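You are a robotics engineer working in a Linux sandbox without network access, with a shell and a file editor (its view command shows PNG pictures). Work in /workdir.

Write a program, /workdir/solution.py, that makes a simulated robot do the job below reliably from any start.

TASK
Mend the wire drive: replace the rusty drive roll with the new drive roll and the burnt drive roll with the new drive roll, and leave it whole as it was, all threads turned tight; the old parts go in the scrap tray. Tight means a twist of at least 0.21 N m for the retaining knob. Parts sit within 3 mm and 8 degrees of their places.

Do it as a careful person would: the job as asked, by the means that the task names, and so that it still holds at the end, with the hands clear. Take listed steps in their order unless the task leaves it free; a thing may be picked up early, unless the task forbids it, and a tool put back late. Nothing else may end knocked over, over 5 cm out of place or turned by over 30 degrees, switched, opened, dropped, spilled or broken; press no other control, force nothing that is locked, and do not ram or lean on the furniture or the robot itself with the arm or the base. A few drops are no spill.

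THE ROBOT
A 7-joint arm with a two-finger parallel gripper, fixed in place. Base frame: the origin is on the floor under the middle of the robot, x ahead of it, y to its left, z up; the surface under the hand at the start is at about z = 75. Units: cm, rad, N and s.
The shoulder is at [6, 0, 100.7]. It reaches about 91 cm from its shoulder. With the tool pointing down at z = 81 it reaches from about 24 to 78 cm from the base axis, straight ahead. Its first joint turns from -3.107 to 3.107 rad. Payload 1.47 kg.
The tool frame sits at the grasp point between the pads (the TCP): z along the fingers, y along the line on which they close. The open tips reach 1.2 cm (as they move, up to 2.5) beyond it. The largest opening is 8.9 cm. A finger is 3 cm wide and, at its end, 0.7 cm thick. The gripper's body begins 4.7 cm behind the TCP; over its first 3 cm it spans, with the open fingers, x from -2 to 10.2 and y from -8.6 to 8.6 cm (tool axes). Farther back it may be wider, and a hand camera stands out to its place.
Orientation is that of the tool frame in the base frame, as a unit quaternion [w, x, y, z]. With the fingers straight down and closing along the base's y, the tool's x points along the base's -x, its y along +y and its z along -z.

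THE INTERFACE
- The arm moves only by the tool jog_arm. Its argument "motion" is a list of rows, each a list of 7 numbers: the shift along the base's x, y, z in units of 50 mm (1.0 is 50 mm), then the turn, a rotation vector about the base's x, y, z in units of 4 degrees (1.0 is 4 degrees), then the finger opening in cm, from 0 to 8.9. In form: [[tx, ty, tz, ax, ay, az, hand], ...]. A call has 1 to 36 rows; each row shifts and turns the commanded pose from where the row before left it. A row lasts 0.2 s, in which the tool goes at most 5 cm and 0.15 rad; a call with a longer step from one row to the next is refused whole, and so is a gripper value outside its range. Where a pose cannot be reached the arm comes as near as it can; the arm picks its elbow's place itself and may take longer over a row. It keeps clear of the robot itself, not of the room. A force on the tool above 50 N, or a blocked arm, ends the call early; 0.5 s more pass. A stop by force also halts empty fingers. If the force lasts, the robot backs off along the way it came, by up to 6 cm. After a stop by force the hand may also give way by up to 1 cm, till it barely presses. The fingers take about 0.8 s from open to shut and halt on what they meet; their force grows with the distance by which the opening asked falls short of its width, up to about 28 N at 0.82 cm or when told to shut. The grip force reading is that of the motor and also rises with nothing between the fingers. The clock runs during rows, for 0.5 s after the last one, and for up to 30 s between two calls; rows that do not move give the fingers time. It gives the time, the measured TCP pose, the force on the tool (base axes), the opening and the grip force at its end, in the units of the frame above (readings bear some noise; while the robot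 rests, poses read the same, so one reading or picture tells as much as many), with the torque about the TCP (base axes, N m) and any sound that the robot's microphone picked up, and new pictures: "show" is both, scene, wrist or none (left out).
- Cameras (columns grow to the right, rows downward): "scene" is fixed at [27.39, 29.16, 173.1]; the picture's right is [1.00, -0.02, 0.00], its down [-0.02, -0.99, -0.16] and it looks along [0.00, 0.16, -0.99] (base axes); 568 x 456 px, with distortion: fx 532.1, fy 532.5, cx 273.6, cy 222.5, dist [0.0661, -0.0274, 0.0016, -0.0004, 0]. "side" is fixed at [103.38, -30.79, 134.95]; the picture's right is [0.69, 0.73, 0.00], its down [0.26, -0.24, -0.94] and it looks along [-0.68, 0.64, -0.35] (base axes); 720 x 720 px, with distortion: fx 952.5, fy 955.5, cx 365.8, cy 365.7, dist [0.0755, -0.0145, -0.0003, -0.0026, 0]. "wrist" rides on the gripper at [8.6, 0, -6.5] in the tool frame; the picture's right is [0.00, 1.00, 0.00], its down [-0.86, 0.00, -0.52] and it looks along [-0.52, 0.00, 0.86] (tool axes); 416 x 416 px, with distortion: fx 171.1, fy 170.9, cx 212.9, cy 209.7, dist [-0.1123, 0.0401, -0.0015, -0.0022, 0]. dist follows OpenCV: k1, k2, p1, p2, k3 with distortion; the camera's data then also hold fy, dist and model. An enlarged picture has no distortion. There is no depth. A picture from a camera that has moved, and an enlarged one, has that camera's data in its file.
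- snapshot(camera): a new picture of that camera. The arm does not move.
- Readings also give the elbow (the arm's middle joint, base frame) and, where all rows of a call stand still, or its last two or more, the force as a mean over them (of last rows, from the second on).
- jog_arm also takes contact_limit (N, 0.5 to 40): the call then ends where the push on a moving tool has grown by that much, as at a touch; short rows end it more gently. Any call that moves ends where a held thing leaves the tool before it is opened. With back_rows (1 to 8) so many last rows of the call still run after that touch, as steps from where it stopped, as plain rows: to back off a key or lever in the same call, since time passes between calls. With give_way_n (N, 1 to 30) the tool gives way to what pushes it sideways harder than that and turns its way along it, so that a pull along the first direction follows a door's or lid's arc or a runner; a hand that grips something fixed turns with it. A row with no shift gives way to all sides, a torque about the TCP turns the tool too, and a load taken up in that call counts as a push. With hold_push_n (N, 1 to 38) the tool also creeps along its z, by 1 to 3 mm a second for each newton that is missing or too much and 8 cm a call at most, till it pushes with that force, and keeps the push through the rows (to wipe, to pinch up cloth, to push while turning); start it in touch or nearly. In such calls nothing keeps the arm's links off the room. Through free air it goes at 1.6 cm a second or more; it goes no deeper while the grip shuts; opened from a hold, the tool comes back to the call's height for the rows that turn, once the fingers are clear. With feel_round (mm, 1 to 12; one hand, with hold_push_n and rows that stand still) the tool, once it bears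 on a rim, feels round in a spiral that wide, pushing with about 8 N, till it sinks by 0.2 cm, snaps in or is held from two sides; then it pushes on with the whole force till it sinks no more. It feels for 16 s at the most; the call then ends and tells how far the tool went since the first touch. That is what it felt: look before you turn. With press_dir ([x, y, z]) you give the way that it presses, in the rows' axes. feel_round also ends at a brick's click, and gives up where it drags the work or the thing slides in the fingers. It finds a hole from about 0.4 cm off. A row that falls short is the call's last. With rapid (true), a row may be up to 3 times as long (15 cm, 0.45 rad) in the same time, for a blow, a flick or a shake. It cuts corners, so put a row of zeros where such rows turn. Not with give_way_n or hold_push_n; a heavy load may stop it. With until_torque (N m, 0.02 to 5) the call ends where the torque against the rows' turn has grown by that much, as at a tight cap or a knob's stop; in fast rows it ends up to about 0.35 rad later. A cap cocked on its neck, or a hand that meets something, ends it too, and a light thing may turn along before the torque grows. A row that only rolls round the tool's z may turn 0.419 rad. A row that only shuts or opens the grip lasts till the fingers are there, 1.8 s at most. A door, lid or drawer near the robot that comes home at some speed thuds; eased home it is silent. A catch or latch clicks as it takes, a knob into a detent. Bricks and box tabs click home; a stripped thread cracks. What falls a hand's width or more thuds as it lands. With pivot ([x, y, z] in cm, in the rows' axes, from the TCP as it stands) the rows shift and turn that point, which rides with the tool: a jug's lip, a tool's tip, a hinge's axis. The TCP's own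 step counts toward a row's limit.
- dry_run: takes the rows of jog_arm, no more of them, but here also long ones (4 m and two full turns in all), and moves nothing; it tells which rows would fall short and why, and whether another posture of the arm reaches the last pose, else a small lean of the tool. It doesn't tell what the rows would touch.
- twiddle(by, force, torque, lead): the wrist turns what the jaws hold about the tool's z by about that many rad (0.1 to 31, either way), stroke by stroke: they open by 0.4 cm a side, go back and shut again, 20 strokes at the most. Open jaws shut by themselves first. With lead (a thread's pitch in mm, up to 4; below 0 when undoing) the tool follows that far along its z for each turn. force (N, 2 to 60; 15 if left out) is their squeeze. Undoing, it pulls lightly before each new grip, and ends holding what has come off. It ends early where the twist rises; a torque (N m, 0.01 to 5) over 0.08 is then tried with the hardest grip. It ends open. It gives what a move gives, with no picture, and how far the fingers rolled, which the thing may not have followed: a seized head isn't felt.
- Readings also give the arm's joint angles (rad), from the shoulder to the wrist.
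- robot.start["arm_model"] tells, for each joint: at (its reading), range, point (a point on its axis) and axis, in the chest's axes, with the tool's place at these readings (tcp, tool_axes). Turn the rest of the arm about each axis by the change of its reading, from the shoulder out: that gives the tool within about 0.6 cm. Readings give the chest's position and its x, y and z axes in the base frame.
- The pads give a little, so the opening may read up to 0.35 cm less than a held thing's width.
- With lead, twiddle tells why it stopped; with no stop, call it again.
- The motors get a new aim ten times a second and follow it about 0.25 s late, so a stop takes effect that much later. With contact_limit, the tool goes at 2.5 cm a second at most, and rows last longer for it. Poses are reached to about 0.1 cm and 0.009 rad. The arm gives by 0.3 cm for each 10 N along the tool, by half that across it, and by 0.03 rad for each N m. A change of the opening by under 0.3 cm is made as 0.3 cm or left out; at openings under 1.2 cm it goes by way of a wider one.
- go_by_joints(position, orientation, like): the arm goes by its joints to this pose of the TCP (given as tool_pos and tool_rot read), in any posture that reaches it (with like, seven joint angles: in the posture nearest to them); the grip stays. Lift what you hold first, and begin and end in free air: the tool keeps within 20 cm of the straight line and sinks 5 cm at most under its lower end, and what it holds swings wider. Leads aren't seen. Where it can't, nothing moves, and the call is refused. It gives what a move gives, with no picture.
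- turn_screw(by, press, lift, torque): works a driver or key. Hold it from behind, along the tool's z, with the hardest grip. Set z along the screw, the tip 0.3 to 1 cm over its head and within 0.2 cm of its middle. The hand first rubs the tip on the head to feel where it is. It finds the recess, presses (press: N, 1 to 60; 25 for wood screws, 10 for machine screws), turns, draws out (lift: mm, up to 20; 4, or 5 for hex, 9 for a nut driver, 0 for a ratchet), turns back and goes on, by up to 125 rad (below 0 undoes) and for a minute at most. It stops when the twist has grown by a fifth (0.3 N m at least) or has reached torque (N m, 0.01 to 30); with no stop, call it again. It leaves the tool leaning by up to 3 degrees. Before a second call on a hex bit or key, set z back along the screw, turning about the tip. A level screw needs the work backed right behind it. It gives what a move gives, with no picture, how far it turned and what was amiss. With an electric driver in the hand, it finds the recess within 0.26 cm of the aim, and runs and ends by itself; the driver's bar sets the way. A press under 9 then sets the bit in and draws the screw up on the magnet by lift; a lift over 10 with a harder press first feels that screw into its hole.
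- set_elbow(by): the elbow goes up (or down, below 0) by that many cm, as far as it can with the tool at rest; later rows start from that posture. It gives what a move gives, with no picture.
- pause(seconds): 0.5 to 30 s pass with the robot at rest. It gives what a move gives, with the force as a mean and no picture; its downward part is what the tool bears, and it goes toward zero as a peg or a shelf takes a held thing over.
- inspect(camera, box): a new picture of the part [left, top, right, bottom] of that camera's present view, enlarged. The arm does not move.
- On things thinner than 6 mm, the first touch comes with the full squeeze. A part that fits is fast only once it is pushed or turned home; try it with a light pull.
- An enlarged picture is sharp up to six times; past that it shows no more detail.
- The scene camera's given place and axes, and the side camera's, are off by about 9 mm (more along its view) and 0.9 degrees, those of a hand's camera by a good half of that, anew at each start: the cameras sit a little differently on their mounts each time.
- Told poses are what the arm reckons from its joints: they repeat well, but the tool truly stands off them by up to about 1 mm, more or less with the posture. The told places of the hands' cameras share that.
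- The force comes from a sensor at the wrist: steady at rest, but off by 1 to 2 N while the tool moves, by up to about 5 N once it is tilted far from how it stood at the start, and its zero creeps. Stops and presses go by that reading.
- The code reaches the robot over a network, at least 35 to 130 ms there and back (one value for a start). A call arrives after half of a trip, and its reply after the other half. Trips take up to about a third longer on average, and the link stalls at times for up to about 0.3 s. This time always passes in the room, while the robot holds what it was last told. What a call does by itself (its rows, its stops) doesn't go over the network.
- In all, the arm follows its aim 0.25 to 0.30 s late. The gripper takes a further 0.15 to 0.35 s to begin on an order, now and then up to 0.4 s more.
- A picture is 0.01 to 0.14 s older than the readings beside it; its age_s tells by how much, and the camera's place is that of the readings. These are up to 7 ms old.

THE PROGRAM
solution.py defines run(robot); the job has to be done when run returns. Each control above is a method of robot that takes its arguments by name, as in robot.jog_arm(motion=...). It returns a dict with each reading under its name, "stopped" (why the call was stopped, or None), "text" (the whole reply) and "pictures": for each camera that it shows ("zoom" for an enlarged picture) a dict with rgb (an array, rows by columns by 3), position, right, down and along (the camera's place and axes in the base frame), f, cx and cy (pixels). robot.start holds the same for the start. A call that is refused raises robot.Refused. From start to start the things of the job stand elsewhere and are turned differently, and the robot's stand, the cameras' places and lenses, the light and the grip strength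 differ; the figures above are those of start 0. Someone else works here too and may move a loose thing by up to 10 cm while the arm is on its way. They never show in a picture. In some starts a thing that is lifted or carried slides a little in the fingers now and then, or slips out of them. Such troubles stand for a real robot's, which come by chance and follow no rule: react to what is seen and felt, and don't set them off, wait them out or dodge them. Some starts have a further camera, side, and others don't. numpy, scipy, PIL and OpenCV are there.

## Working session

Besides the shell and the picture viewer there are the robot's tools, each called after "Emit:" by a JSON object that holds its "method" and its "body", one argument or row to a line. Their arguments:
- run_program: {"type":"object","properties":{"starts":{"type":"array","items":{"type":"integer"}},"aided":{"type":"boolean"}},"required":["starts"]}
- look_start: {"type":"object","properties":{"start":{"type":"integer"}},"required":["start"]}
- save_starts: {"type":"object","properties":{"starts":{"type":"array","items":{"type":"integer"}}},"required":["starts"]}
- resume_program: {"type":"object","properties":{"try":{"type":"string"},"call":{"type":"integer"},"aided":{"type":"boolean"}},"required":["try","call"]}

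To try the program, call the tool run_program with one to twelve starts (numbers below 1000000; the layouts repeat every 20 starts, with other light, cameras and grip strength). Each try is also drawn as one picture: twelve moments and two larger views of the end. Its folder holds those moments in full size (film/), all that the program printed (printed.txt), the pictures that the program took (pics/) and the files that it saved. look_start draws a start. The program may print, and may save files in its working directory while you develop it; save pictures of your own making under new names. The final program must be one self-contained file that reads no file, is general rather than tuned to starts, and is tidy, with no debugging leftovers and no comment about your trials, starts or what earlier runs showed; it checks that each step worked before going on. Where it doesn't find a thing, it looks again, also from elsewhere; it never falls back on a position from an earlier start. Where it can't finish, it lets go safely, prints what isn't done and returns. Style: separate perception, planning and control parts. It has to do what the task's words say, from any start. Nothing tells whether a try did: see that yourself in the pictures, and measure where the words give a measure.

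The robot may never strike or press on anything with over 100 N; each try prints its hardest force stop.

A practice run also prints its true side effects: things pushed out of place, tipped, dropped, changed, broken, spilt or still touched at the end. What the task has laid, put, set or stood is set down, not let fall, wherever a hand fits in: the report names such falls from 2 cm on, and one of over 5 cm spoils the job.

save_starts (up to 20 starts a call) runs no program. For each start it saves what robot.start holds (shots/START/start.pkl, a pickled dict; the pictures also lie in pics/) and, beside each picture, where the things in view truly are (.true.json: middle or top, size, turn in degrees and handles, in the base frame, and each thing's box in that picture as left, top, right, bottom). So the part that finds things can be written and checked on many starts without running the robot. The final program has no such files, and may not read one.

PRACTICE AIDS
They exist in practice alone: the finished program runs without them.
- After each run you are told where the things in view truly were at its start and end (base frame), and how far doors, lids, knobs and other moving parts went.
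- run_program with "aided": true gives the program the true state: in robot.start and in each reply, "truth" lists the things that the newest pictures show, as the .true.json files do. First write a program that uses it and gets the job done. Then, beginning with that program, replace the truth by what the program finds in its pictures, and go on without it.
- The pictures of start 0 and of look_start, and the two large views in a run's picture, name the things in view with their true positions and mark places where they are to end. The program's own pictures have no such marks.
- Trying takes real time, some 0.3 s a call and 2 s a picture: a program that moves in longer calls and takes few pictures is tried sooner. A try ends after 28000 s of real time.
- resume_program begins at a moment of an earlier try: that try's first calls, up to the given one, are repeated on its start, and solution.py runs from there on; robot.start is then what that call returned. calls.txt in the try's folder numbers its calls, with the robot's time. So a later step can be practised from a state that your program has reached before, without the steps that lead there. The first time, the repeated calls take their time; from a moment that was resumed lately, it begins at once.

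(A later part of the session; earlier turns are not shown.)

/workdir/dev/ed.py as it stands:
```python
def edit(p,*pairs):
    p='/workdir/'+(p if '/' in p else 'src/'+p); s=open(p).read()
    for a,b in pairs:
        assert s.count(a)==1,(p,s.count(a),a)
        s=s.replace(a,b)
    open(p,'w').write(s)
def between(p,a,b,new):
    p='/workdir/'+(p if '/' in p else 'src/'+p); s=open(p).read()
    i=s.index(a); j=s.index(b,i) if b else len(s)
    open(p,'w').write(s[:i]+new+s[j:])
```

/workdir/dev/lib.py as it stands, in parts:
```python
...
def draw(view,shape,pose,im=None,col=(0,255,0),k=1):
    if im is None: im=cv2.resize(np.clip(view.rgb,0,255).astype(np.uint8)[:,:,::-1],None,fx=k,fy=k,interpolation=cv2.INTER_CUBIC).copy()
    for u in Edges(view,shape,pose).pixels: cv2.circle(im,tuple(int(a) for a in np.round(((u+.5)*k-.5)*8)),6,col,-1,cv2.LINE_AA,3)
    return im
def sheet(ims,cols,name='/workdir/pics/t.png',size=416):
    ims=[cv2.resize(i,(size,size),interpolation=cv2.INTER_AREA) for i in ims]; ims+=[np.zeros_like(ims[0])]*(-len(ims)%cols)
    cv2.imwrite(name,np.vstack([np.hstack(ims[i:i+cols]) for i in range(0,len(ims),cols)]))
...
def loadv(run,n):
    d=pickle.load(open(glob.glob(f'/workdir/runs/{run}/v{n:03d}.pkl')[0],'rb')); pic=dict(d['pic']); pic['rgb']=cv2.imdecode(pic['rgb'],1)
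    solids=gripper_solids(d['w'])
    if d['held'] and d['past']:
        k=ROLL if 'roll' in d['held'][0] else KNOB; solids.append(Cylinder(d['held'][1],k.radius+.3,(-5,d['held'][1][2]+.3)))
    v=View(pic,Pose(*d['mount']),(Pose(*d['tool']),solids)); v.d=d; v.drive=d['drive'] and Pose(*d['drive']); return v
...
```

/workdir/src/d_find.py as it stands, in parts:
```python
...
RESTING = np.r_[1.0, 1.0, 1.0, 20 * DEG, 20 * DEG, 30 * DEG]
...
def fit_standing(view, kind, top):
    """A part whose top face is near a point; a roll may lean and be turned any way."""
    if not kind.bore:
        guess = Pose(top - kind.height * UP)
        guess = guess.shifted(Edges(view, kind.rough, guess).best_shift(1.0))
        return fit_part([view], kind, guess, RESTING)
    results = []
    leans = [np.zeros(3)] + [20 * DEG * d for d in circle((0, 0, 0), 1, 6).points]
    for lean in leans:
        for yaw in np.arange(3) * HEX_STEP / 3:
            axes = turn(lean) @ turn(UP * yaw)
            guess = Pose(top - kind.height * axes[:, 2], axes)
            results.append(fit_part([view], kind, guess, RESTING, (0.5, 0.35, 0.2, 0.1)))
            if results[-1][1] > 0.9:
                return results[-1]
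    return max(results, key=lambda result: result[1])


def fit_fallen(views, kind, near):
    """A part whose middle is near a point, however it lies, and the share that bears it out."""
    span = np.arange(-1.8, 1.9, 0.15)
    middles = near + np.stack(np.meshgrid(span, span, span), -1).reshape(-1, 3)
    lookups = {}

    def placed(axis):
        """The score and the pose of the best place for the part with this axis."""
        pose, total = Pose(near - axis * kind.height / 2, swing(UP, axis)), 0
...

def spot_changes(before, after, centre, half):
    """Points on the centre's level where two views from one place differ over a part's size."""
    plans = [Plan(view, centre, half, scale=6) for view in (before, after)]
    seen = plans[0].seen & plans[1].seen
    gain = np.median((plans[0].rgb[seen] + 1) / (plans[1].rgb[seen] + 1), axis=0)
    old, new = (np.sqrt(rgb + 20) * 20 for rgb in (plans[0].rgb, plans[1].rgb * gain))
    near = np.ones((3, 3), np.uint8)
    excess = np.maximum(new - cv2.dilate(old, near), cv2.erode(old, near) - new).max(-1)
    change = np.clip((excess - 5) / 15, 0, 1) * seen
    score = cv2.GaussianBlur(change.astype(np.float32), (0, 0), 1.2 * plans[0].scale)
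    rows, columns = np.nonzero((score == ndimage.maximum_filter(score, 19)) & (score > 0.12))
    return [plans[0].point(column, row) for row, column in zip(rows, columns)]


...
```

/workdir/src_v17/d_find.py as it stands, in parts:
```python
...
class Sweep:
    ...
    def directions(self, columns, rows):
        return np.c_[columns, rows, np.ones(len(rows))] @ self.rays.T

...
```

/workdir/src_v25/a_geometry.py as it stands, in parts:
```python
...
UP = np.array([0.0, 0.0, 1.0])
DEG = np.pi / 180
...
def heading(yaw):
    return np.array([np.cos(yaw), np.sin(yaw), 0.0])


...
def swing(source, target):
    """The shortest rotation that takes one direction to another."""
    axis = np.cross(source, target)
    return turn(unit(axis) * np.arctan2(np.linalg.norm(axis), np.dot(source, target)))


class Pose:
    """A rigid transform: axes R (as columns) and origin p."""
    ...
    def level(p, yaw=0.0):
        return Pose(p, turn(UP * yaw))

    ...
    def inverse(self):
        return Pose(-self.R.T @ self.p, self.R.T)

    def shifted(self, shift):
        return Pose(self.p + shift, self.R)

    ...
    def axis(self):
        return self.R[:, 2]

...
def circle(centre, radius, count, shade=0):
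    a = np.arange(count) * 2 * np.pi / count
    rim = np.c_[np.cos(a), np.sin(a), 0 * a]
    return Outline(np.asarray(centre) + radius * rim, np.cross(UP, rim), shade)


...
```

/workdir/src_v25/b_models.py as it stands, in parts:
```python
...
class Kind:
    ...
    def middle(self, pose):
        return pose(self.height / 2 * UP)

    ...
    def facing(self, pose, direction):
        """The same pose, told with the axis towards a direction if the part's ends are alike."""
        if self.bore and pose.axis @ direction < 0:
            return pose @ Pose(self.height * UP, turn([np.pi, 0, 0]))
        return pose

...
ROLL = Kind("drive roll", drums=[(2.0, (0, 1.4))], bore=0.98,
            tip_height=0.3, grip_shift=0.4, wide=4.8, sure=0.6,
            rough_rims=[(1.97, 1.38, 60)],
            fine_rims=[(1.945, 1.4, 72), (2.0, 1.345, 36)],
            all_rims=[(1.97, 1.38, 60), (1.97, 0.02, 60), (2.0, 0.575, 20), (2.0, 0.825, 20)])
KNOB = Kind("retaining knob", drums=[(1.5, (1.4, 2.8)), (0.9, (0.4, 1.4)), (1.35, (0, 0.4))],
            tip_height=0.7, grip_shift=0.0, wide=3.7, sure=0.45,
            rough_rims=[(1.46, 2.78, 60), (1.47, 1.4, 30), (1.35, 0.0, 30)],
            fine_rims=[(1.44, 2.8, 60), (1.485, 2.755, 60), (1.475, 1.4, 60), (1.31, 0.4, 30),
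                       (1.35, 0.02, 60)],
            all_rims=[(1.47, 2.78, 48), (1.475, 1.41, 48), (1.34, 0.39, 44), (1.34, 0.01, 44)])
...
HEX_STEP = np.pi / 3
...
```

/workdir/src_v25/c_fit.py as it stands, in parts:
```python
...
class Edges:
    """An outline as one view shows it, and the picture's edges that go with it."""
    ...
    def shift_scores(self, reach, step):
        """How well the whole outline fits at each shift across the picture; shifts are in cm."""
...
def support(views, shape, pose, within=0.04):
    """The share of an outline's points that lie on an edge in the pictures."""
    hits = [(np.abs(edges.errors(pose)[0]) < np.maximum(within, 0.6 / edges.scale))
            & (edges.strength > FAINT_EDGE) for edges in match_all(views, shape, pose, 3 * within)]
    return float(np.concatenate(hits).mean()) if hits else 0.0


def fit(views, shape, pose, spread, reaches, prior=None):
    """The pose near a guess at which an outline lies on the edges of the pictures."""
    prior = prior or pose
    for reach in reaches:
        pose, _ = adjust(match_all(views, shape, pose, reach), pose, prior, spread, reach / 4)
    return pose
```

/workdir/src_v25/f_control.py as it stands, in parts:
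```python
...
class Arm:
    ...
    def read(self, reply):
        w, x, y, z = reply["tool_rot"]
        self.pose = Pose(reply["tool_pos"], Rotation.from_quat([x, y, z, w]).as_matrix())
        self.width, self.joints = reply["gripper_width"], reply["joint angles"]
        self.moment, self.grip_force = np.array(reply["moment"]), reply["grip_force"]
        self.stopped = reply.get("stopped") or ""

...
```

```bash
cd /workdir; grep -n -B14 -A4 "fallen?" runs/024_start11/log.txt | cut -c1-220 | head -60; for r in runs/024_*; do grep -A8 "> find retaining" $r/log.txt | grep -E "spot_rounds|fit_standing|is_black" | cut -c1-200; done
```

```text
296- 471.9       text mean force: [-0.34, -0.49, -0.53] | joints allow a turn about the tool's z of: [3.491, -3.142]
297- 473.6    arm [26.67 54.27 92.85 y89.9 t0.2] w 8.88 g 0.1 F [-0.3, -0.1, -0.4] Mz 0.0 j 0.92 0.34 -0.27 
298- 473.6       text mean force: [-0.28, -0.17, -0.46] | joints allow a turn about the tool's z of: [3.491, -3.142]
299- 473.6    spot_changes v54 (v9) (21.3,55.6) (12.6,60.5) (27.0,63.5) (40.6,64.1) 0.1s
300- 475.5    arm [26.96 57.50 91.48 y89.9 t0.2] w 8.88 g 0.0 F [-0.1, -0.1, -0.4] Mz 0.01 j 0.97 0.33 -0.24 
301- 475.5       text mean force: [-0.1, 0.04, -0.45] | joints allow a turn about the tool's z of: [3.491, -3.142]
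302- 477.3    arm [31.04 57.49 91.54 y89.9 t0.2] w 8.88 g 0.1 F [-0.4, -0.1, -0.4] Mz 0.01 j 0.93 0.32 -0.3 
303- 477.3       text mean force: [-0.2, -0.06, -0.43] | joints allow a turn about the tool's z of: [3.665, -2.967]
304- 479.5    arm [22.89 57.40 91.48 y90.3 t0.2] w 8.88 g 0.1 F [-0.1, 0.0, -0.4] Mz 0.0 j 1.0 0.36 -0.18 
305- 479.5       text mean force: [-0.38, -0.03, -0.49] | joints allow a turn about the tool's z of: [3.491, -3.142]
306- 481.5    arm [26.97 53.98 91.53 y90.3 t0.2] w 8.88 g 0.0 F [-0.3, -0.1, -0.5] Mz 0.0 j 0.91 0.35 -0.27 
307- 481.5       text mean force: [-0.19, -0.18, -0.41] | joints allow a turn about the tool's z of: [3.491, -3.142]
308- 483.5    arm [26.95 60.93 91.50 y90.3 t0.2] w 8.88 g 0.0 F [-0.2, -0.1, -0.4] Mz 0.0 j 1.02 0.33 -0.22 
309- 483.5       text mean force: [-0.21, 0.21, -0.45] | joints allow a turn about the tool's z of: [3.491, -3.142]
310: 483.5    fallen? retaining knob v55 [26.94, 63.45, 81.47]
311- 483.5    fit_fallen v59 [26.55 62.66 80.68 y-4.7 t1.5] 0.68 12.8s
312- 483.5    is_black v59 True[0.37 0.36 0.35] 0.0s
313- 483.5 > pick retaining knob
314- 483.5    plan_grasp v59 [26.55 62.66 83.88 y115.0 t0.0] held [0.00 0.00 3.20 y119.7 t0.0] room 0.36 0.2s
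--
567-1080.6       text mean force: [-1.2, 0.11, -0.89] | joints allow a turn about the tool's z of: [3.491, -3.142]
568-1082.5    arm [26.63 54.27 92.85 y90.3 t0.3] w 8.84 g 0.0 F [-0.9, 0.6, -0.9] Mz 0.0 j 0.83 0.47 -0.23 
569-1082.5       text mean force: [-1.01, 0.49, -0.93] | joints allow a turn about the tool's z of: [3.491, -3.142]
570-1082.5    spot_changes v103 (v9) (28.5,45.3) (32.1,45.3) (39.8,45.3) (12.6,46.3) (29.5,49.8) (18.8,50.0) (40.6,51.3) (12.6,52.6) (32.0,55.6) (22.6,57.5) (40.6,59.1) (12.6,60.3) (40.6,63.3) (26.8,64.0) (12.6,67.3) (25
571-1084.5    arm [26.85 57.89 91.44 y90.3 t0.3] w 8.84 g 0.1 F [-1.1, 0.5, -1.1] Mz -0.01 j 0.89 0.45 -0.2 
572-1084.5       text mean force: [-0.93, 0.54, -0.91] | joints allow a turn about the tool's z of: [3.491, -3.142]
573-1086.3    arm [30.81 57.87 91.45 y90.4 t0.2] w 8.84 g 0.0 F [-1.0, 0.5, -1.0] Mz -0.01 j 0.86 0.43 -0.26 
574-1086.3       text mean force: [-0.87, 0.44, -0.9] | joints allow a turn about the tool's z of: [3.665, -2.967]
575-1088.5    arm [22.81 57.84 91.47 y90.4 t0.1] w 8.84 g 0.1 F [-1.1, 0.4, -0.9] Mz -0.01 j 0.93 0.47 -0.13 
576-1088.5       text mean force: [-1.24, 0.47, -0.92] | joints allow a turn about the tool's z of: [3.491, -3.142]
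577-1090.5    arm [26.80 54.39 91.47 y90.4 t0.0] w 8.84 g 0.1 F [-1.0, 0.4, -0.9] Mz -0.01 j 0.83 0.46 -0.23 
578-1090.5       text mean force: [-1.03, 0.22, -0.94] | joints allow a turn about the tool's z of: [3.491, -3.142]
579-1092.5    arm [26.79 61.37 91.45 y90.3 t0.1] w 8.84 g 0.0 F [-1.1, 0.4, -0.8] Mz -0.01 j 0.97 0.43 -0.18 
580-1092.5       text mean force: [-0.95, 0.59, -0.87] | joints allow a turn about the tool's z of: [3.491, -3.142]
581:1092.5    fallen? retaining knob v104 [26.78, 63.87, 81.45]
582-1092.5    fit_fallen v108 [26.51 62.75 80.67 y-2.9 t1.7] 0.61 13.3s
583-1092.5    is_black v108 True[0.38 0.37 0.35] 0.0s
584-1092.5 > pick retaining knob
585-1092.5    plan_grasp v108 [26.51 62.75 83.87 y110.0 t0.0] held [0.00 0.00 3.20 y112.9 t0.0] room 0.39 0.2s
 469.1    spot_rounds v49 0.57@(32.0,60.0,77.8) 0.55@(21.5,58.5,77.8) 0.1s
 469.1    spot_rounds v49 0.89@(26.7,57.4,82.8) 0.82@(26.6,62.5,82.8) 0.1s
 469.1    fit_standing v50 [26.62 57.54 80.15 y1.3 t3.0] 0.30 0.1s
 469.1    fit_standing v51 [26.66 62.38 80.25 y-4.3 t4.1] 0.12 0.1s
 469.1    fit_standing v52 [31.19 59.59 75.24 y-0.4 t4.7] 0.15 0.1s
 469.1    fit_standing v53 [21.62 58.54 74.91 y-0.5 t2.6] 0.22 0.1s
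1077.8    spot_rounds v98 0.57@(31.8,60.0,77.7) 0.54@(26.6,60.5,77.7) 0.1s
1077.8    spot_rounds v98 0.88@(26.7,57.2,82.7) 0.82@(26.6,62.6,82.7) 0.1s
1077.8    fit_standing v99 [26.62 57.28 79.75 y-0.2 t2.9] 0.32 0.1s
1077.8    fit_standing v100 [26.60 62.57 80.33 y-10.3 t2.7] 0.18 0.1s
1077.8    fit_standing v101 [31.90 59.96 75.04 y-0.3 t3.2] 0.18 0.1s
1077.8    fit_standing v102 [27.00 61.18 74.65 y1.1 t3.5] 0.13 0.1s
 417.0    spot_rounds v44 0.56@(21.3,58.8,77.8) 0.56@(32.2,60.3,77.8) 0.1s
 417.0    spot_rounds v44 0.88@(26.4,57.2,82.8) 0.77@(26.4,62.5,82.8) 0.1s
 417.0    fit_standing v45 [26.42 57.59 80.12 y-1.5 t6.1] 0.32 0.1s
 417.0    fit_standing v46 [26.58 62.48 80.35 y-6.0 t2.4] 0.12 0.1s
 417.0    fit_standing v47 [21.40 59.02 75.11 y-0.2 t5.8] 0.18 0.1s
 417.0    fit_standing v48 [32.09 60.31 74.95 y-0.0 t1.0] 0.20 0.1s
1023.3    spot_rounds v93 0.56@(32.0,60.3,77.8) 0.55@(32.0,58.9,77.8) 0.1s
1023.3    spot_rounds v93 0.89@(26.4,57.3,82.8) 0.78@(26.5,62.6,82.8) 0.1s
1023.3    fit_standing v94 [26.35 57.55 80.22 y1.0 t3.8] 0.38 0.1s
1023.3    fit_standing v95 [26.53 62.44 80.35 y-5.2 t2.6] 0.08 0.1s
1023.3    fit_standing v96 [31.68 60.28 75.09 y-1.9 t3.8] 0.03 0.1s
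1023.3    fit_standing v97 [32.28 59.04 75.11 y0.3 t8.9] 0.27 0.1s
 480.9    spot_rounds v54 0.56@(36.4,54.5,77.9) 0.56@(26.4,53.7,77.9) 0.1s
 480.9    spot_rounds v54 0.88@(31.6,52.2,82.9) 0.81@(31.6,57.6,82.9) 0.1s
 480.9    fit_standing v55 [31.55 52.45 80.12 y-0.2 t4.2] 0.38 0.1s
 480.9    fit_standing v56 [31.66 57.72 80.48 y7.8 t2.3] 0.05 0.1s
 480.9    fit_standing v57 [36.27 54.33 75.21 y-0.1 t1.3] 0.13 0.1s
 480.9    fit_standing v58 [26.61 53.81 75.22 y0.2 t3.0] 0.17 0.1s
1069.0    spot_rounds v98 0.55@(36.6,54.0,77.9) 0.52@(26.5,53.7,77.9) 0.1s
1069.0    spot_rounds v98 0.87@(31.6,52.2,82.9) 0.79@(31.6,57.6,82.9) 0.1s
1069.0    fit_standing v99 [31.59 52.39 80.02 y0.2 t4.1] 0.37 0.1s
1069.0    fit_standing v100 [31.51 57.62 80.50 y-8.3 t2.9] 0.07 0.1s
1069.0    fit_standing v101 [36.81 53.68 75.32 y0.1 t4.0] 0.18 0.1s
1069.0    fit_standing v102 [26.55 53.59 75.08 y1.3 t4.3] 0.20 0.1s
 444.0    spot_rounds v49 0.56@(21.3,59.9,77.8) 0.54@(11.4,58.9,77.8) 0.1s
 444.0    spot_rounds v49 0.89@(16.4,57.3,82.8) 0.76@(16.5,62.8,82.8) 0.1s
 444.0    fit_standing v50 [16.32 57.64 80.23 y1.3 t5.7] 0.33 0.1s
 444.0    fit_standing v51 [16.52 62.81 80.38 y-9.7 t1.3] 0.10 0.0s
 444.0    fit_standing v52 [21.83 60.12 74.82 y0.2 t3.3] 0.22 0.1s
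 444.0    fit_standing v53 [11.49 58.96 74.90 y-1.2 t4.0] 0.20 0.1s
1045.4    spot_rounds v98 0.57@(21.7,60.2,77.8) 0.54@(16.7,60.5,77.8) 0.1s
1045.4    spot_rounds v98 0.89@(16.4,57.2,82.8) 0.78@(16.4,62.5,82.8) 0.1s
1045.4    fit_standing v99 [16.29 57.55 80.12 y-0.1 t5.7] 0.40 0.1s
1045.4    fit_standing v100 [16.47 62.65 80.25 y-5.8 t2.1] 0.00 0.1s
1045.4    fit_standing v101 [21.71 60.17 75.14 y2.4 t4.2] 0.20 0.1s
1045.4    fit_standing v102 [17.23 61.44 74.57 y-0.7 t0.7] 0.12 0.1s
 408.7    spot_rounds v42 0.58@(36.6,49.9,77.7) 0.55@(26.3,48.5,77.7) 0.1s
 408.7    spot_rounds v42 0.87@(31.5,47.2,82.7) 0.82@(31.5,52.5,82.7) 0.1s
 408.7    fit_standing v43 [31.45 47.35 79.84 y0.1 t2.3] 0.33 0.1s
 408.7    fit_standing v44 [31.52 52.54 80.36 y8.2 t1.2] 0.15 0.1s
 408.7    fit_standing v45 [36.00 49.53 75.20 y0.2 t4.7] 0.18 0.1s
 408.7    fit_standing v46 [26.10 48.50 74.80 y3.0 t3.2] 0.22 0.1s
1004.9    spot_rounds v91 0.56@(36.9,49.9,77.7) 0.52@(26.4,48.5,77.7) 0.1s
1004.9    spot_rounds v91 0.87@(31.5,47.2,82.7) 0.82@(31.5,52.5,82.7) 0.1s
1004.9    fit_standing v92 [31.55 47.30 79.83 y-0.3 t2.3] 0.37 0.1s
1004.9    fit_standing v93 [31.41 52.47 80.28 y5.8 t1.6] 0.08 0.1s
1004.9    fit_standing v94 [36.65 49.73 75.10 y0.7 t6.3] 0.18 0.1s
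1004.9    fit_standing v95 [26.51 48.34 74.92 y-2.9 t4.2] 0.18 0.1s
 396.4    spot_rounds v44 0.55@(36.5,55.0,77.8) 0.55@(26.3,53.7,77.8) 0.1s
 396.4    spot_rounds v44 0.87@(31.5,52.2,82.8) 0.79@(31.5,57.6,82.8) 0.1s
 396.4    fit_standing v45 [31.52 52.38 79.87 y-0.3 t3.2] 0.35 0.1s
 396.4    fit_standing v46 [31.57 57.56 80.31 y6.5 t1.2] 0.08 0.1s
 396.4    fit_standing v47 [36.04 54.53 75.32 y0.1 t0.6] 0.13 0.1s
 396.4    fit_standing v48 [26.45 53.61 75.00 y0.2 t1.7] 0.28 0.1s
 989.0    spot_rounds v96 0.55@(36.8,55.1,77.7) 0.55@(36.6,53.7,77.7) 0.1s
 989.0    spot_rounds v96 0.89@(31.4,52.3,82.7) 0.80@(31.4,57.4,82.7) 0.1s
 989.0    fit_standing v97 [31.49 52.31 79.76 y0.0 t2.5] 0.37 0.1s
 989.0    fit_standing v98 [31.56 57.58 80.39 y-3.8 t2.4] 0.10 0.1s
 989.0    fit_standing v99 [36.38 54.98 75.02 y-0.8 t3.9] 0.17 0.1s
 989.0    fit_standing v100 [36.65 53.52 74.99 y-1.5 t3.8] 0.22 0.1s
 458.3    spot_rounds v49 0.55@(21.2,58.5,77.7) 0.55@(31.7,59.9,77.7) 0.1s
 458.3    spot_rounds v49 0.90@(26.5,57.4,82.7) 0.80@(26.5,62.7,82.7) 0.1s
 458.3    fit_standing v50 [26.51 57.35 79.73 y-0.4 t2.3] 0.37 0.1s
 458.3    fit_standing v51 [26.62 62.70 80.32 y-7.2 t1.5] 0.07 0.1s
 458.3    fit_standing v52 [21.45 58.42 74.89 y-1.6 t2.9] 0.18 0.1s
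 458.3    fit_standing v53 [31.07 59.42 75.29 y0.2 t2.2] 0.13 0.1s
1056.3    spot_rounds v98 0.55@(31.7,58.5,77.7) 0.54@(31.7,59.9,77.7) 0.1s
1056.3    spot_rounds v98 0.89@(26.6,57.3,82.7) 0.81@(26.6,62.7,82.7) 0.1s
1056.3    fit_standing v99 [26.53 57.26 79.75 y-0.2 t1.0] 0.30 0.1s
1056.3    fit_standing v100 [26.62 62.69 80.37 y-10.2 t1.2] 0.10 0.1s
1056.3    fit_standing v101 [31.49 58.43 74.97 y-0.0 t1.4] 0.20 0.1s
1056.3    fit_standing v102 [31.86 59.82 75.07 y0.6 t5.3] 0.20 0.1s
 444.3    spot_rounds v49 0.57@(25.9,48.5,77.8) 0.56@(36.9,49.9,77.8) 0.1s
 444.3    spot_rounds v49 0.89@(31.4,47.4,82.8) 0.81@(31.4,52.5,82.8) 0.1s
 444.3    fit_standing v50 [31.40 47.34 79.66 y2.5 t1.9] 0.30 0.1s
 444.3    fit_standing v51 [31.48 52.34 80.26 y-5.7 t4.6] 0.15 0.1s
 444.3    fit_standing v52 [25.89 48.50 74.91 y0.7 t5.7] 0.20 0.1s
 444.3    fit_standing v53 [36.03 49.55 75.44 y-0.2 t3.4] 0.22 0.1s
1022.8    spot_rounds v98 0.56@(36.8,49.8,77.8) 0.55@(36.4,48.6,77.8) 0.1s
1022.8    spot_rounds v98 0.88@(31.4,47.5,82.8) 0.82@(31.4,52.6,82.8) 0.1s
1022.8    fit_standing v99 [31.48 47.37 79.71 y-3.0 t1.8] 0.37 0.1s
1022.8    fit_standing v100 [31.55 52.63 80.32 y-4.9 t2.8] 0.05 0.1s
1022.8    fit_standing v101 [35.93 50.67 74.47 y0.5 t8.2] 0.35 0.1s
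1022.8    fit_standing v102 [36.35 48.19 75.04 y-1.8 t5.3] 0.22 0.1s
```

```bash
cd /workdir; cat > dev/t_fallen.py <<'EOF'
exec(open('/workdir/dev/lib.py').read())
import re,multiprocessing as mp
def cases(runs):
    for r in runs:
        L=open(f'/workdir/runs/{r}/log.txt').read().split('\n')
        for i,l in enumerate(L):
            m=re.search(r'fallen\? (.*) v(\d+) (\[.*\])',l)
            if m and i+1<len(L) and 'fit_fallen' in L[i+1]: yield r,m[1],int(m[2]),eval(m[3]),L[i+1][20:]
def do(c):
    r,k,n,near,old=c; kind=ROLL if 'roll' in k else KNOB
    vs=[loadv(r,n+i) for i in range(5)]; t=time.process_time()
    p,s=fit_fallen(vs,kind,np.array(near))
    return f'{r} {k} v{n} old {old} -> new {kind.middle(p).round(2)} axis {p.axis.round(2)} {s:.2f} {time.process_time()-t:.0f}s'
cs=[c for c in cases(['019_start0','020_start9','021_start1','021_start3','021_start5','021_start6','021_start7','025_start11','025_start13','025_start14','025_start15','025_start16','025_start17','025_start3'])]
cs+=list(cases(['025_start7']))[:6]
cv2.setNumThreads(1)
with mp.Pool(4) as p:
    for l in p.imap(do,cs): print(l,flush=True)
EOF
nproc; OMP_NUM_THREADS=1 python3 dev/t_fallen.py
```

```text
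2
019_start0 retaining knob v19 old  v23 [29.21 50.18 82.11 y-47.6 t75.9] 0.77 12.9s -> new [28.51 49.01 81.78] axis [-0.5  -0.83 -0.24] 0.77 24s
020_start9 drive roll v22 old  v26 [27.27 52.21 80.93 y-0.7 t1.0] 0.92 12.0s -> new [27.25 52.21 81.63] axis [-0.02 -0.01  1.  ] 0.93 23s
020_start9 retaining knob v56 old  v60 [31.40 57.60 80.82 y1.3 t1.4] 0.73 12.0s -> new [31.5  57.58 82.23] axis [-0.02  0.02  1.  ] 0.71 24s
020_start9 retaining knob v105 old  v109 [31.36 57.62 80.81 y-4.5 t1.3] 0.71 10.5s -> new [31.42 57.61 82.23] axis [-0.01  0.03  1.  ] 0.67 24s
021_start1 drive roll v24 old  v28 [43.01 68.30 75.36 y-23.3 t2.7] 0.88 10.3s -> new [42.99 68.32 76.07] axis [-0.05  0.02  1.  ] 0.87 22s
021_start1 drive roll v50 old  v54 [9.64 66.36 74.94 y64.9 t0.5] 0.85 11.2s -> new [ 9.64 66.35 75.64] axis [ 0.01 -0.01  1.  ] 0.86 22s
021_start1 retaining knob v76 old  v80 [26.32 67.66 80.66 y0.1 t1.7] 0.65 11.0s -> new [26.37 67.67 82.05] axis [0.02 0.03 1.  ] 0.65 21s
021_start1 retaining knob v132 old  v136 [26.48 67.56 80.62 y-2.3 t3.3] 0.63 10.4s -> new [26.53 67.62 82.  ] axis [0.02 0.05 1.  ] 0.64 21s
021_start1 drive roll v154 old  v158 [43.01 68.30 75.35 y-23.1 t2.6] 0.89 9.6s -> new [42.98 68.34 76.06] axis [-0.03  0.    1.  ] 0.87 23s
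021_start3 drive roll v22 old  v26 [48.14 56.54 76.56 y4.3 t37.6] 0.78 11.6s -> new [47.71 56.52 77.11] axis [-0.61 -0.03  0.79] 0.77 23s
021_start3 retaining knob v50 old  v54 [26.54 62.73 80.65 y3.6 t1.5] 0.65 11.7s -> new [26.61 62.72 82.05] axis [-0.01  0.04  1.  ] 0.67 23s
021_start3 retaining knob v99 old  v103 [26.59 62.61 80.61 y1.1 t1.9] 0.69 10.9s -> new [26.54 62.63 82.02] axis [-0.02  0.03  1.  ] 0.67 23s
021_start3 drive roll v114 old  v118 [48.14 56.56 76.59 y3.4 t37.9] 0.82 9.9s -> new [47.71 56.53 77.14] axis [-0.61 -0.04  0.79] 0.82 23s
021_start5 drive roll v22 old  v26 [30.61 55.79 80.80 y15.2 t1.4] 0.75 10.7s -> new [30.59 55.79 81.5 ] axis [-0.03 -0.01  1.  ] 0.75 22s
021_start5 retaining knob v56 old  v60 [31.54 62.74 80.74 y-4.2 t1.3] 0.70 11.5s -> new [31.58 62.7  82.08] axis [0.02 0.03 1.  ] 0.66 22s
021_start5 retaining knob v105 old  v109 [31.67 62.59 80.76 y5.2 t1.3] 0.71 10.4s -> new [31.61 62.61 82.16] axis [0.03 0.02 1.  ] 0.70 23s
021_start6 drive roll v22 old  v26 [38.80 21.17 81.83 y2.1 t9.1] 0.72 11.3s -> new [38.88 21.1  82.52] axis [ 0.11 -0.11  0.99] 0.72 23s
021_start6 retaining knob v56 old  v60 [45.39 22.11 80.61 y4.7 t2.3] 0.62 11.6s -> new [45.48 22.09 82.03] axis [0.02 0.05 1.  ] 0.59 23s
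021_start6 retaining knob v122 old  v126 [45.36 22.09 80.59 y3.3 t1.9] 0.62 10.3s -> new [45.43 21.99 81.97] axis [-0.    0.04  1.  ] 0.62 23s
021_start7 drive roll v22 old  v26 [46.89 45.78 78.05 y30.3 t71.0] 0.23 11.4s -> new [46.22 45.89 78.28] axis [-0.96  0.18  0.22] 0.24 23s
021_start7 drive roll v27 old  v31 [44.17 46.38 76.44 y28.5 t51.3] 0.86 11.2s -> new [43.63 46.37 76.88] axis [-0.78 -0.01  0.63] 0.86 23s
025_start11 drive roll v36 old  v40 [14.30 62.76 75.73 y39.7 t47.5] 0.06 13.4s -> new [13.68 62.44 75.95] axis [-0.53 -0.34  0.77] 0.05 24s
025_start11 drive roll v41 old  v45 [22.67 56.41 80.07 y0.1 t33.7] 0.26 13.6s -> new [23.14 57.49 80.91] axis [-0.77 -0.15  0.62] 0.26 24s
025_start11 drive roll v46 old  v50 [11.44 65.52 74.84 y49.9 t3.2] 0.89 12.6s -> new [11.44 65.57 75.54] axis [-0.01  0.05  1.  ] 0.90 23s
025_start13 drive roll v24 old  v28 [35.70 56.30 79.96 y18.5 t0.9] 0.87 12.5s -> new [35.69 56.29 80.66] axis [-0.01 -0.01  1.  ] 0.87 22s
025_start14 drive roll v36 old  v40 [23.48 48.52 80.06 y48.5 t1.2] 0.85 12.5s -> new [23.49 48.53 80.76] axis [0.   0.02 1.  ] 0.85 22s
025_start15 drive roll v22 old  v26 [29.63 56.41 76.56 y61.3 t52.8] 0.86 13.6s -> new [29.08 56.38 76.96] axis [-0.8  -0.01  0.6 ] 0.87 24s
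025_start16 drive roll v36 old  v40 [5.76 47.36 74.87 y-27.5 t2.6] 0.78 12.5s -> new [ 5.77 47.4  75.58] axis [-0.01  0.05  1.  ] 0.78 22s
025_start17 drive roll v38 old  v42 [27.34 52.22 81.56 y-0.9 t22.1] 0.81 13.3s -> new [27.35 51.96 82.21] axis [ 0.01 -0.38  0.93] 0.82 23s
025_start3 drive roll v22 old  v26 [46.81 56.55 75.32 y-1.4 t0.6] 0.89 13.0s -> new [46.82 56.55 76.03] axis [0.01 0.   1.  ] 0.89 23s
025_start7 drive roll v22 old  v26 [43.58 46.08 75.23 y-4.1 t82.1] 0.39 13.1s -> new [44.16 46.45 75.99] axis [1.   0.03 0.01] 0.41 23s
025_start7 drive roll v27 old  v31 [38.38 53.67 83.73 y40.7 t87.7] 0.29 12.9s -> new [40.18 51.7  84.06] axis [-0.79 -0.6   0.12] 0.33 23s
025_start7 drive roll v32 old  v36 [43.56 58.02 76.97 y27.8 t76.9] 0.25 13.5s -> new [44.27 57.97 77.63] axis [ 0.99 -0.06  0.14] 0.27 23s
025_start7 drive roll v37 old  v41 [61.89 45.88 75.48 y31.4 t85.9] 0.26 13.2s -> new [61.11 46.02 74.54] axis [-1.   -0.    0.07] 0.24 22s
025_start7 drive roll v42 old  v46 [55.37 35.96 73.88 y61.7 t87.4] 0.22 13.6s -> new [59.24 36.03 78.18] axis [ 0.99 -0.    0.15] 0.33 22s
025_start7 drive roll v47 old  v51 [62.19 36.34 77.17 y7.2 t81.5] 0.24 13.4s -> new [61.46 36.47 77.01] axis [-0.99 -0.    0.15] 0.25 23s
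```

```bash
cd /workdir; cat > /tmp/t.py <<'EOF'
exec(open('/workdir/dev/lib.py').read())
vs=[loadv('025_start7',n) for n in range(22,27)]
kind=ROLL; near=np.array([42.88,47.34,76.39])
span = np.arange(-1.8, 1.9, 0.15)
middles = near + np.stack(np.meshgrid(span, span, span), -1).reshape(-1, 3)
lookups={}
def placed(axis):
    pose, total = Pose(near - axis * kind.height / 2, swing(UP, axis)), 0
    for view in vs:
        shifts, scores = Edges(view, kind.contour, pose).shift_scores(2.2, 0.13)
        if view not in lookups:
            local, there = view.camera.inverse()(near), view.camera.inverse()(middles)
            seen_shifts = there[:, :2] * local[2] / there[:, 2:] - local[:2]
            lookups[view] = cKDTree(shifts).query(seen_shifts)[1]
        total = total + scores[lookups[view]]
    return total,pose
ims=[]
for ax in [heading(0),heading(np.pi),heading(5*DEG),heading(-5*DEG)]:
    t,p=placed(ax); n=len(span); T=t.reshape(n,n,n)
    pk=np.nonzero((T==ndimage.maximum_filter(T,5)).ravel())[0]; pk=pk[np.argsort(-t[pk])][:4]
    print(ax.round(2),[(middles[i].round(2).tolist(),round(float(t[i]),1)) for i in pk])
    for i in pk[:3]:
        g=p.shifted(middles[i]-near)
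        for spin in range(3):
            q=fit(vs,kind.contour,g@Pose.level((0,0,0),spin*HEX_STEP/3),RESTING,(0.25,0.15,0.1,0.06)); print('   ',kind.middle(q).round(2),q.axis.round(2),round(support(vs,kind.contour,q),2))
true=Pose(np.array([42.75,46.5,76.9])-0.7*heading(0),swing(UP,heading(0)))
print(support(vs,kind.contour,fit(vs,kind.contour,true,RESTING,(0.25,0.15,0.1,0.06))))
sheet([draw(v,kind.contour,true) for v in vs],3)
EOF
python3 /tmp/t.py
```

```text
[1. 0. 0.] [([42.73, 46.59, 76.99], 25.1), ([42.73, 46.59, 76.84], 25.1), ([44.08, 46.44, 76.54], 23.7), ([44.08, 47.04, 76.09], 23.7)]
    [42.74 46.5  76.89] [ 1.    0.01 -0.  ] 0.9
    [42.74 46.5  76.9 ] [ 1.    0.01 -0.  ] 0.89
    [42.75 46.5  76.9 ] [ 1.    0.01 -0.  ] 0.88
    [42.74 46.5  76.89] [ 1.    0.01 -0.  ] 0.9
    [42.74 46.5  76.9 ] [ 1.    0.01 -0.  ] 0.89
    [42.74 46.5  76.89] [ 1.    0.02 -0.  ] 0.88
    [44.17 46.48 76.77] [1.   0.01 0.03] 0.47
    [44.19 46.46 76.47] [1.   0.01 0.03] 0.33
    [44.17 46.5  76.73] [1.   0.01 0.03] 0.45
[-1.  0.  0.] [([42.73, 46.59, 76.99], 25.1), ([42.73, 46.59, 76.84], 25.1), ([44.08, 46.44, 76.54], 23.7), ([44.08, 47.04, 76.09], 23.7)]
    [42.74 46.5  76.89] [-1.   -0.01  0.  ] 0.9
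    [42.75 46.5  76.89] [-1.   -0.01 -0.  ] 0.88
    [42.74 46.5  76.9 ] [-1.   -0.01  0.  ] 0.9
    [42.74 46.5  76.89] [-1.   -0.01  0.  ] 0.9
    [42.75 46.5  76.89] [-1.   -0.01  0.  ] 0.88
    [42.74 46.5  76.9 ] [-1.   -0.01  0.  ] 0.9
    [44.17 46.48 76.76] [-1.   -0.01 -0.02] 0.47
    [44.17 46.5  76.72] [-1.   -0.01 -0.03] 0.45
    [44.18 46.46 76.6 ] [-1.   -0.01 -0.03] 0.32
[1.   0.09 0.  ] [([42.73, 46.44, 76.84], 24.7), ([42.73, 46.44, 76.99], 24.7), ([44.23, 46.59, 75.94], 23.1), ([44.23, 46.59, 76.99], 23.0)]
    [42.74 46.5  76.89] [ 1.    0.01 -0.  ] 0.9
    [42.74 46.5  76.9 ] [ 1.    0.01 -0.  ] 0.9
    [42.74 46.5  76.89] [ 1.    0.01 -0.  ] 0.87
    [42.74 46.5  76.89] [ 1.    0.01 -0.  ] 0.9
    [42.74 46.5  76.9 ] [ 1.    0.01 -0.  ] 0.9
    [42.74 46.5  76.89] [ 1.    0.01 -0.  ] 0.87
    [44.21 46.49 76.01] [1.   0.02 0.03] 0.37
    [44.21 46.49 76.03] [1.   0.03 0.03] 0.38
    [44.21 46.52 76.07] [1.   0.02 0.03] 0.38
[ 1.   -0.09  0.  ] [([42.73, 46.44, 76.84], 24.4), ([42.73, 46.44, 76.99], 24.4), ([42.73, 46.29, 76.09], 23.9), ([44.08, 46.29, 76.09], 23.3)]
    [42.74 46.5  76.9 ] [ 1.    0.01 -0.  ] 0.9
    [42.74 46.5  76.88] [ 1.    0.01 -0.  ] 0.86
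    [42.75 46.51 76.9 ] [1.   0.01 0.  ] 0.88
    [42.74 46.5  76.9 ] [ 1.    0.01 -0.  ] 0.9
    [42.74 46.5  76.88] [ 1.    0.01 -0.  ] 0.86
    [42.75 46.5  76.9 ] [1.   0.01 0.  ] 0.88
    [42.74 46.5  76.9 ] [ 1.    0.01 -0.  ] 0.9
    [42.74 46.5  76.89] [ 1.    0.01 -0.  ] 0.85
    [42.75 46.5  76.89] [ 1.    0.01 -0.  ] 0.88
0.8939393939393939
```

View /workdir/pics/t.png

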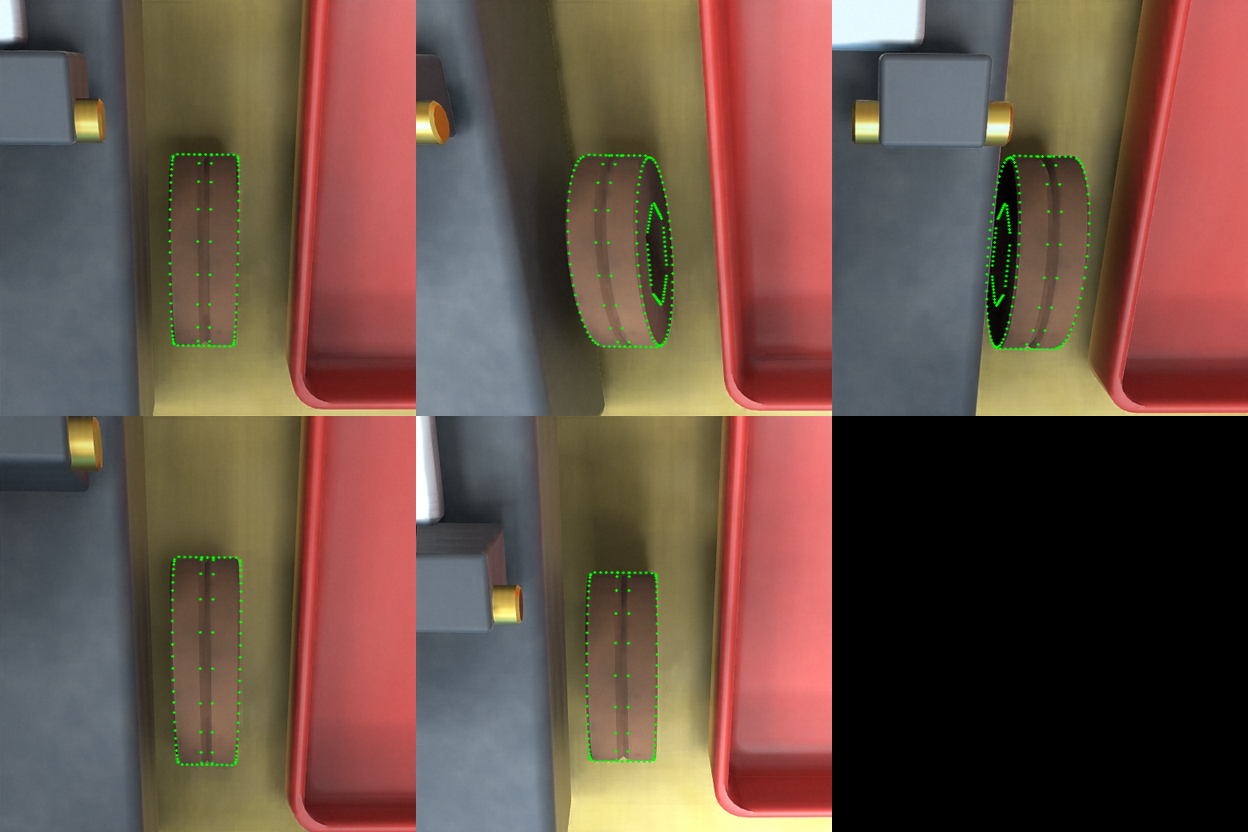

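```bash
cd /workdir; grep -m1 "fallen?" runs/025_start7/log.txt; cat > /tmp/t.py <<'EOF'
exec(open('/workdir/dev/lib.py').read())
import re
vs=[loadv('025_start7',n) for n in range(22,27)]
kind=ROLL; near=np.array(eval(re.search(r'fallen\?.*(\[.*\])',open('runs/025_start7/log.txt').read())[1]))
src=open('src/d_find.py').read(); a=src.index('def fit_fallen'); b=src.index('def spot_changes')
exec(src[a:b].replace("    results = []\n","    results = []\n    for s,g in guesses: print(round(float(s),1),kind.middle(g).round(2),g.axis.round(2))\n"))
print(near,fit_fallen(vs,kind,near)[1])
EOF
python3 /tmp/t.py
```

```text
 309.9    fallen? drive roll v22 [42.88, 47.34, 76.39]
26.2 [44.23 47.34 76.39] [-0.99  0.   -0.14]
26.2 [44.23 47.34 76.39] [0.99 0.   0.14]
25.4 [44.08 46.59 77.44] [0.97 0.05 0.25]
24.9 [44.23 47.49 77.74] [0.98 0.13 0.11]
26.0 [44.08 46.44 75.94] [-1.   -0.04 -0.05]
26.3 [44.23 46.89 75.64] [0.99 0.07 0.09]
23.6 [44.23 46.29 75.34] [0.96 0.25 0.11]
25.3 [44.08 46.44 76.39] [-1.    0.04 -0.05]
[42.88 47.34 76.39] 0.4142512077294686
```

```bash
cd /workdir; cat > /tmp/e1.py <<'EOF'
exec(open('/workdir/dev/ed.py').read())
between('d_find.py','def fit_fallen','def spot_changes','''def fallen_guesses(views, kind, near):
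    """Poses, unlike each other, at which a part's outline roughly suits the views."""
    span = np.arange(-1.8, 1.9, 0.15)
    grid = np.stack(np.meshgrid(span, span, span), -1)
    axes = np.vstack([directions(100), circle((0, 0, 0), 1, 24).points, UP])
    lookups, found = {}, []
    for axis in axes[axes @ [0, 1e-3, 1] >= 0] if kind.bore else axes:
        pose, total = Pose(near - axis * kind.height / 2, swing(UP, axis)), 0
        for view in views:
            shifts, scores = Edges(view, kind.contour, pose).shift_scores(2.2, 0.13)
            if view not in lookups:
                local, there = view.camera.inverse()(near), view.camera.inverse()(near + grid)
                seen_shifts = there[..., :2] * local[2] / there[..., 2:] - local[:2]
                lookups[view] = cKDTree(shifts).query(seen_shifts)[1]
            total = total + scores[lookups[view]]
        peaks = total == ndimage.maximum_filter(total, 9)
        found += [(score, pose.shifted(shift)) for score, shift in zip(total[peaks], grid[peaks])]
    guesses = []
    for _, pose in sorted(found, key=lambda guess: -guess[0]):
        gaps = [np.linalg.norm((kind.middle(pose) - kind.middle(other))[:2]) for other in guesses]
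        if np.count_nonzero(np.less(gaps, 0.7)) < 4:
            guesses.append(pose)
        if len(guesses) == 16:
            break
    return guesses


def fit_fallen(views, kind, near):
    """A part whose middle is near a point, however it lies, and the share that bears it out."""
    def best_of(guesses):
        poses = [fit(views, kind.contour, guess, RESTING, (0.35, 0.25, 0.15, 0.1, 0.06))
                 for guess in guesses]
        return max(((pose, support(views, kind.contour, pose)) for pose in poses),
                   key=lambda result: result[1])

    pose, share = best_of(fallen_guesses(views, kind, near))
    if kind.bore:
        pose, share = best_of(pose @ Pose.level((0, 0, 0), spin * HEX_STEP / 4) for spin in range(4))
    return kind.facing(pose, UP), share


''')
EOF
python3 /tmp/e1.py;  OMP_NUM_THREADS=1 python3 dev/t_fallen.py
```

```text
019_start0 retaining knob v19 old  v23 [29.21 50.18 82.11 y-47.6 t75.9] 0.77 12.9s -> new [28.51 49.02 81.77] axis [-0.5  -0.83 -0.24] 0.77 19s
020_start9 drive roll v22 old  v26 [27.27 52.21 80.93 y-0.7 t1.0] 0.92 12.0s -> new [27.25 52.21 81.63] axis [-0.02 -0.01  1.  ] 0.93 14s
020_start9 retaining knob v56 old  v60 [31.40 57.60 80.82 y1.3 t1.4] 0.73 12.0s -> new [31.43 57.6  82.23] axis [0.02 0.   1.  ] 0.73 19s
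020_start9 retaining knob v105 old  v109 [31.36 57.62 80.81 y-4.5 t1.3] 0.71 10.5s -> new [31.39 57.63 82.22] axis [0.02 0.01 1.  ] 0.71 19s
021_start1 drive roll v24 old  v28 [43.01 68.30 75.36 y-23.3 t2.7] 0.88 10.3s -> new [42.98 68.32 76.06] axis [-0.03  0.03  1.  ] 0.87 14s
021_start1 drive roll v50 old  v54 [9.64 66.36 74.94 y64.9 t0.5] 0.85 11.2s -> new [ 9.64 66.35 75.68] axis [0.01 0.01 1.  ] 0.86 14s
021_start1 retaining knob v76 old  v80 [26.32 67.66 80.66 y0.1 t1.7] 0.65 11.0s -> new [26.35 67.67 82.06] axis [0.03 0.03 1.  ] 0.66 20s
021_start1 retaining knob v132 old  v136 [26.48 67.56 80.62 y-2.3 t3.3] 0.63 10.4s -> new [26.52 67.63 82.  ] axis [0.03 0.05 1.  ] 0.63 21s
021_start1 drive roll v154 old  v158 [43.01 68.30 75.35 y-23.1 t2.6] 0.89 9.6s -> new [42.98 68.3  76.02] axis [-0.03  0.05  1.  ] 0.85 14s
021_start3 drive roll v22 old  v26 [48.14 56.54 76.56 y4.3 t37.6] 0.78 11.6s -> new [47.71 56.52 77.11] axis [-0.61 -0.03  0.79] 0.77 15s
021_start3 retaining knob v50 old  v54 [26.54 62.73 80.65 y3.6 t1.5] 0.65 11.7s -> new [26.62 62.74 82.04] axis [-0.03  0.04  1.  ] 0.63 20s
021_start3 retaining knob v99 old  v103 [26.59 62.61 80.61 y1.1 t1.9] 0.69 10.9s -> new [26.55 62.64 82.01] axis [-0.03  0.02  1.  ] 0.69 20s
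021_start3 drive roll v114 old  v118 [48.14 56.56 76.59 y3.4 t37.9] 0.82 9.9s -> new [47.71 56.53 77.14] axis [-0.61 -0.04  0.79] 0.82 15s
021_start5 drive roll v22 old  v26 [30.61 55.79 80.80 y15.2 t1.4] 0.75 10.7s -> new [30.59 55.79 81.51] axis [-0.03 -0.    1.  ] 0.76 15s
021_start5 retaining knob v56 old  v60 [31.54 62.74 80.74 y-4.2 t1.3] 0.70 11.5s -> new [31.58 62.74 82.12] axis [0.02 0.   1.  ] 0.71 19s
021_start5 retaining knob v105 old  v109 [31.67 62.59 80.76 y5.2 t1.3] 0.71 10.4s -> new [31.67 62.63 82.18] axis [-0.02  0.02  1.  ] 0.72 20s
021_start6 drive roll v22 old  v26 [38.80 21.17 81.83 y2.1 t9.1] 0.72 11.3s -> new [38.88 21.11 82.54] axis [ 0.1  -0.12  0.99] 0.72 14s
021_start6 retaining knob v56 old  v60 [45.39 22.11 80.61 y4.7 t2.3] 0.62 11.6s -> new [45.46 22.15 82.01] axis [ 0.03 -0.01  1.  ] 0.59 20s
021_start6 retaining knob v122 old  v126 [45.36 22.09 80.59 y3.3 t1.9] 0.62 10.3s -> new [45.4  22.07 81.98] axis [ 0.03 -0.02  1.  ] 0.62 20s
021_start7 drive roll v22 old  v26 [46.89 45.78 78.05 y30.3 t71.0] 0.23 11.4s -> new [46.35 47.84 77.51] axis [-0.98 -0.09  0.19] 0.22 15s
021_start7 drive roll v27 old  v31 [44.17 46.38 76.44 y28.5 t51.3] 0.86 11.2s -> new [43.63 46.37 76.88] axis [-0.78 -0.01  0.63] 0.86 14s
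025_start11 drive roll v36 old  v40 [14.30 62.76 75.73 y39.7 t47.5] 0.06 13.4s -> new [13.52 62.25 76.26] axis [-0.83 -0.55  0.11] 0.08 14s
025_start11 drive roll v41 old  v45 [22.67 56.41 80.07 y0.1 t33.7] 0.26 13.6s -> new [19.24 59.71 81.78] axis [-0.01 -1.    0.04] 0.35 13s
025_start11 drive roll v46 old  v50 [11.44 65.52 74.84 y49.9 t3.2] 0.89 12.6s -> new [11.44 65.58 75.55] axis [-0.01  0.02  1.  ] 0.88 14s
025_start13 drive roll v24 old  v28 [35.70 56.30 79.96 y18.5 t0.9] 0.87 12.5s -> new [35.7  56.28 80.66] axis [-0.02 -0.    1.  ] 0.87 14s
025_start14 drive roll v36 old  v40 [23.48 48.52 80.06 y48.5 t1.2] 0.85 12.5s -> new [23.49 48.53 80.76] axis [0.01 0.02 1.  ] 0.85 14s
025_start15 drive roll v22 old  v26 [29.63 56.41 76.56 y61.3 t52.8] 0.86 13.6s -> new [29.07 56.39 76.98] axis [-0.8  -0.03  0.6 ] 0.86 15s
025_start16 drive roll v36 old  v40 [5.76 47.36 74.87 y-27.5 t2.6] 0.78 12.5s -> new [ 5.77 47.39 75.54] axis [0.   0.05 1.  ] 0.76 14s
025_start17 drive roll v38 old  v42 [27.34 52.22 81.56 y-0.9 t22.1] 0.81 13.3s -> new [27.35 51.95 82.2 ] axis [ 0.01 -0.37  0.93] 0.80 14s
025_start3 drive roll v22 old  v26 [46.81 56.55 75.32 y-1.4 t0.6] 0.89 13.0s -> new [46.82 56.55 76.02] axis [ 0.01 -0.01  1.  ] 0.88 14s
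025_start7 drive roll v22 old  v26 [43.58 46.08 75.23 y-4.1 t82.1] 0.39 13.1s -> new [42.74 46.5  76.89] axis [-1.   -0.01  0.  ] 0.90 13s
025_start7 drive roll v27 old  v31 [38.38 53.67 83.73 y40.7 t87.7] 0.29 12.9s -> new [37.7  53.44 86.9 ] axis [-0.01 -1.    0.1 ] 0.30 13s
025_start7 drive roll v32 old  v36 [43.56 58.02 76.97 y27.8 t76.9] 0.25 13.5s -> new [44.31 57.81 77.43] axis [ 0.97 -0.25  0.04] 0.16 14s
025_start7 drive roll v37 old  v41 [61.89 45.88 75.48 y31.4 t85.9] 0.26 13.2s -> new [61.19 45.73 75.58] axis [-1.   -0.    0.07] 0.26 14s
025_start7 drive roll v42 old  v46 [55.37 35.96 73.88 y61.7 t87.4] 0.22 13.6s -> new [59.57 35.83 75.92] axis [0.99 0.   0.15] 0.31 13s
025_start7 drive roll v47 old  v51 [62.19 36.34 77.17 y7.2 t81.5] 0.24 13.4s -> new [61.4  35.93 76.64] axis [-0.99 -0.    0.15] 0.27 13s
```

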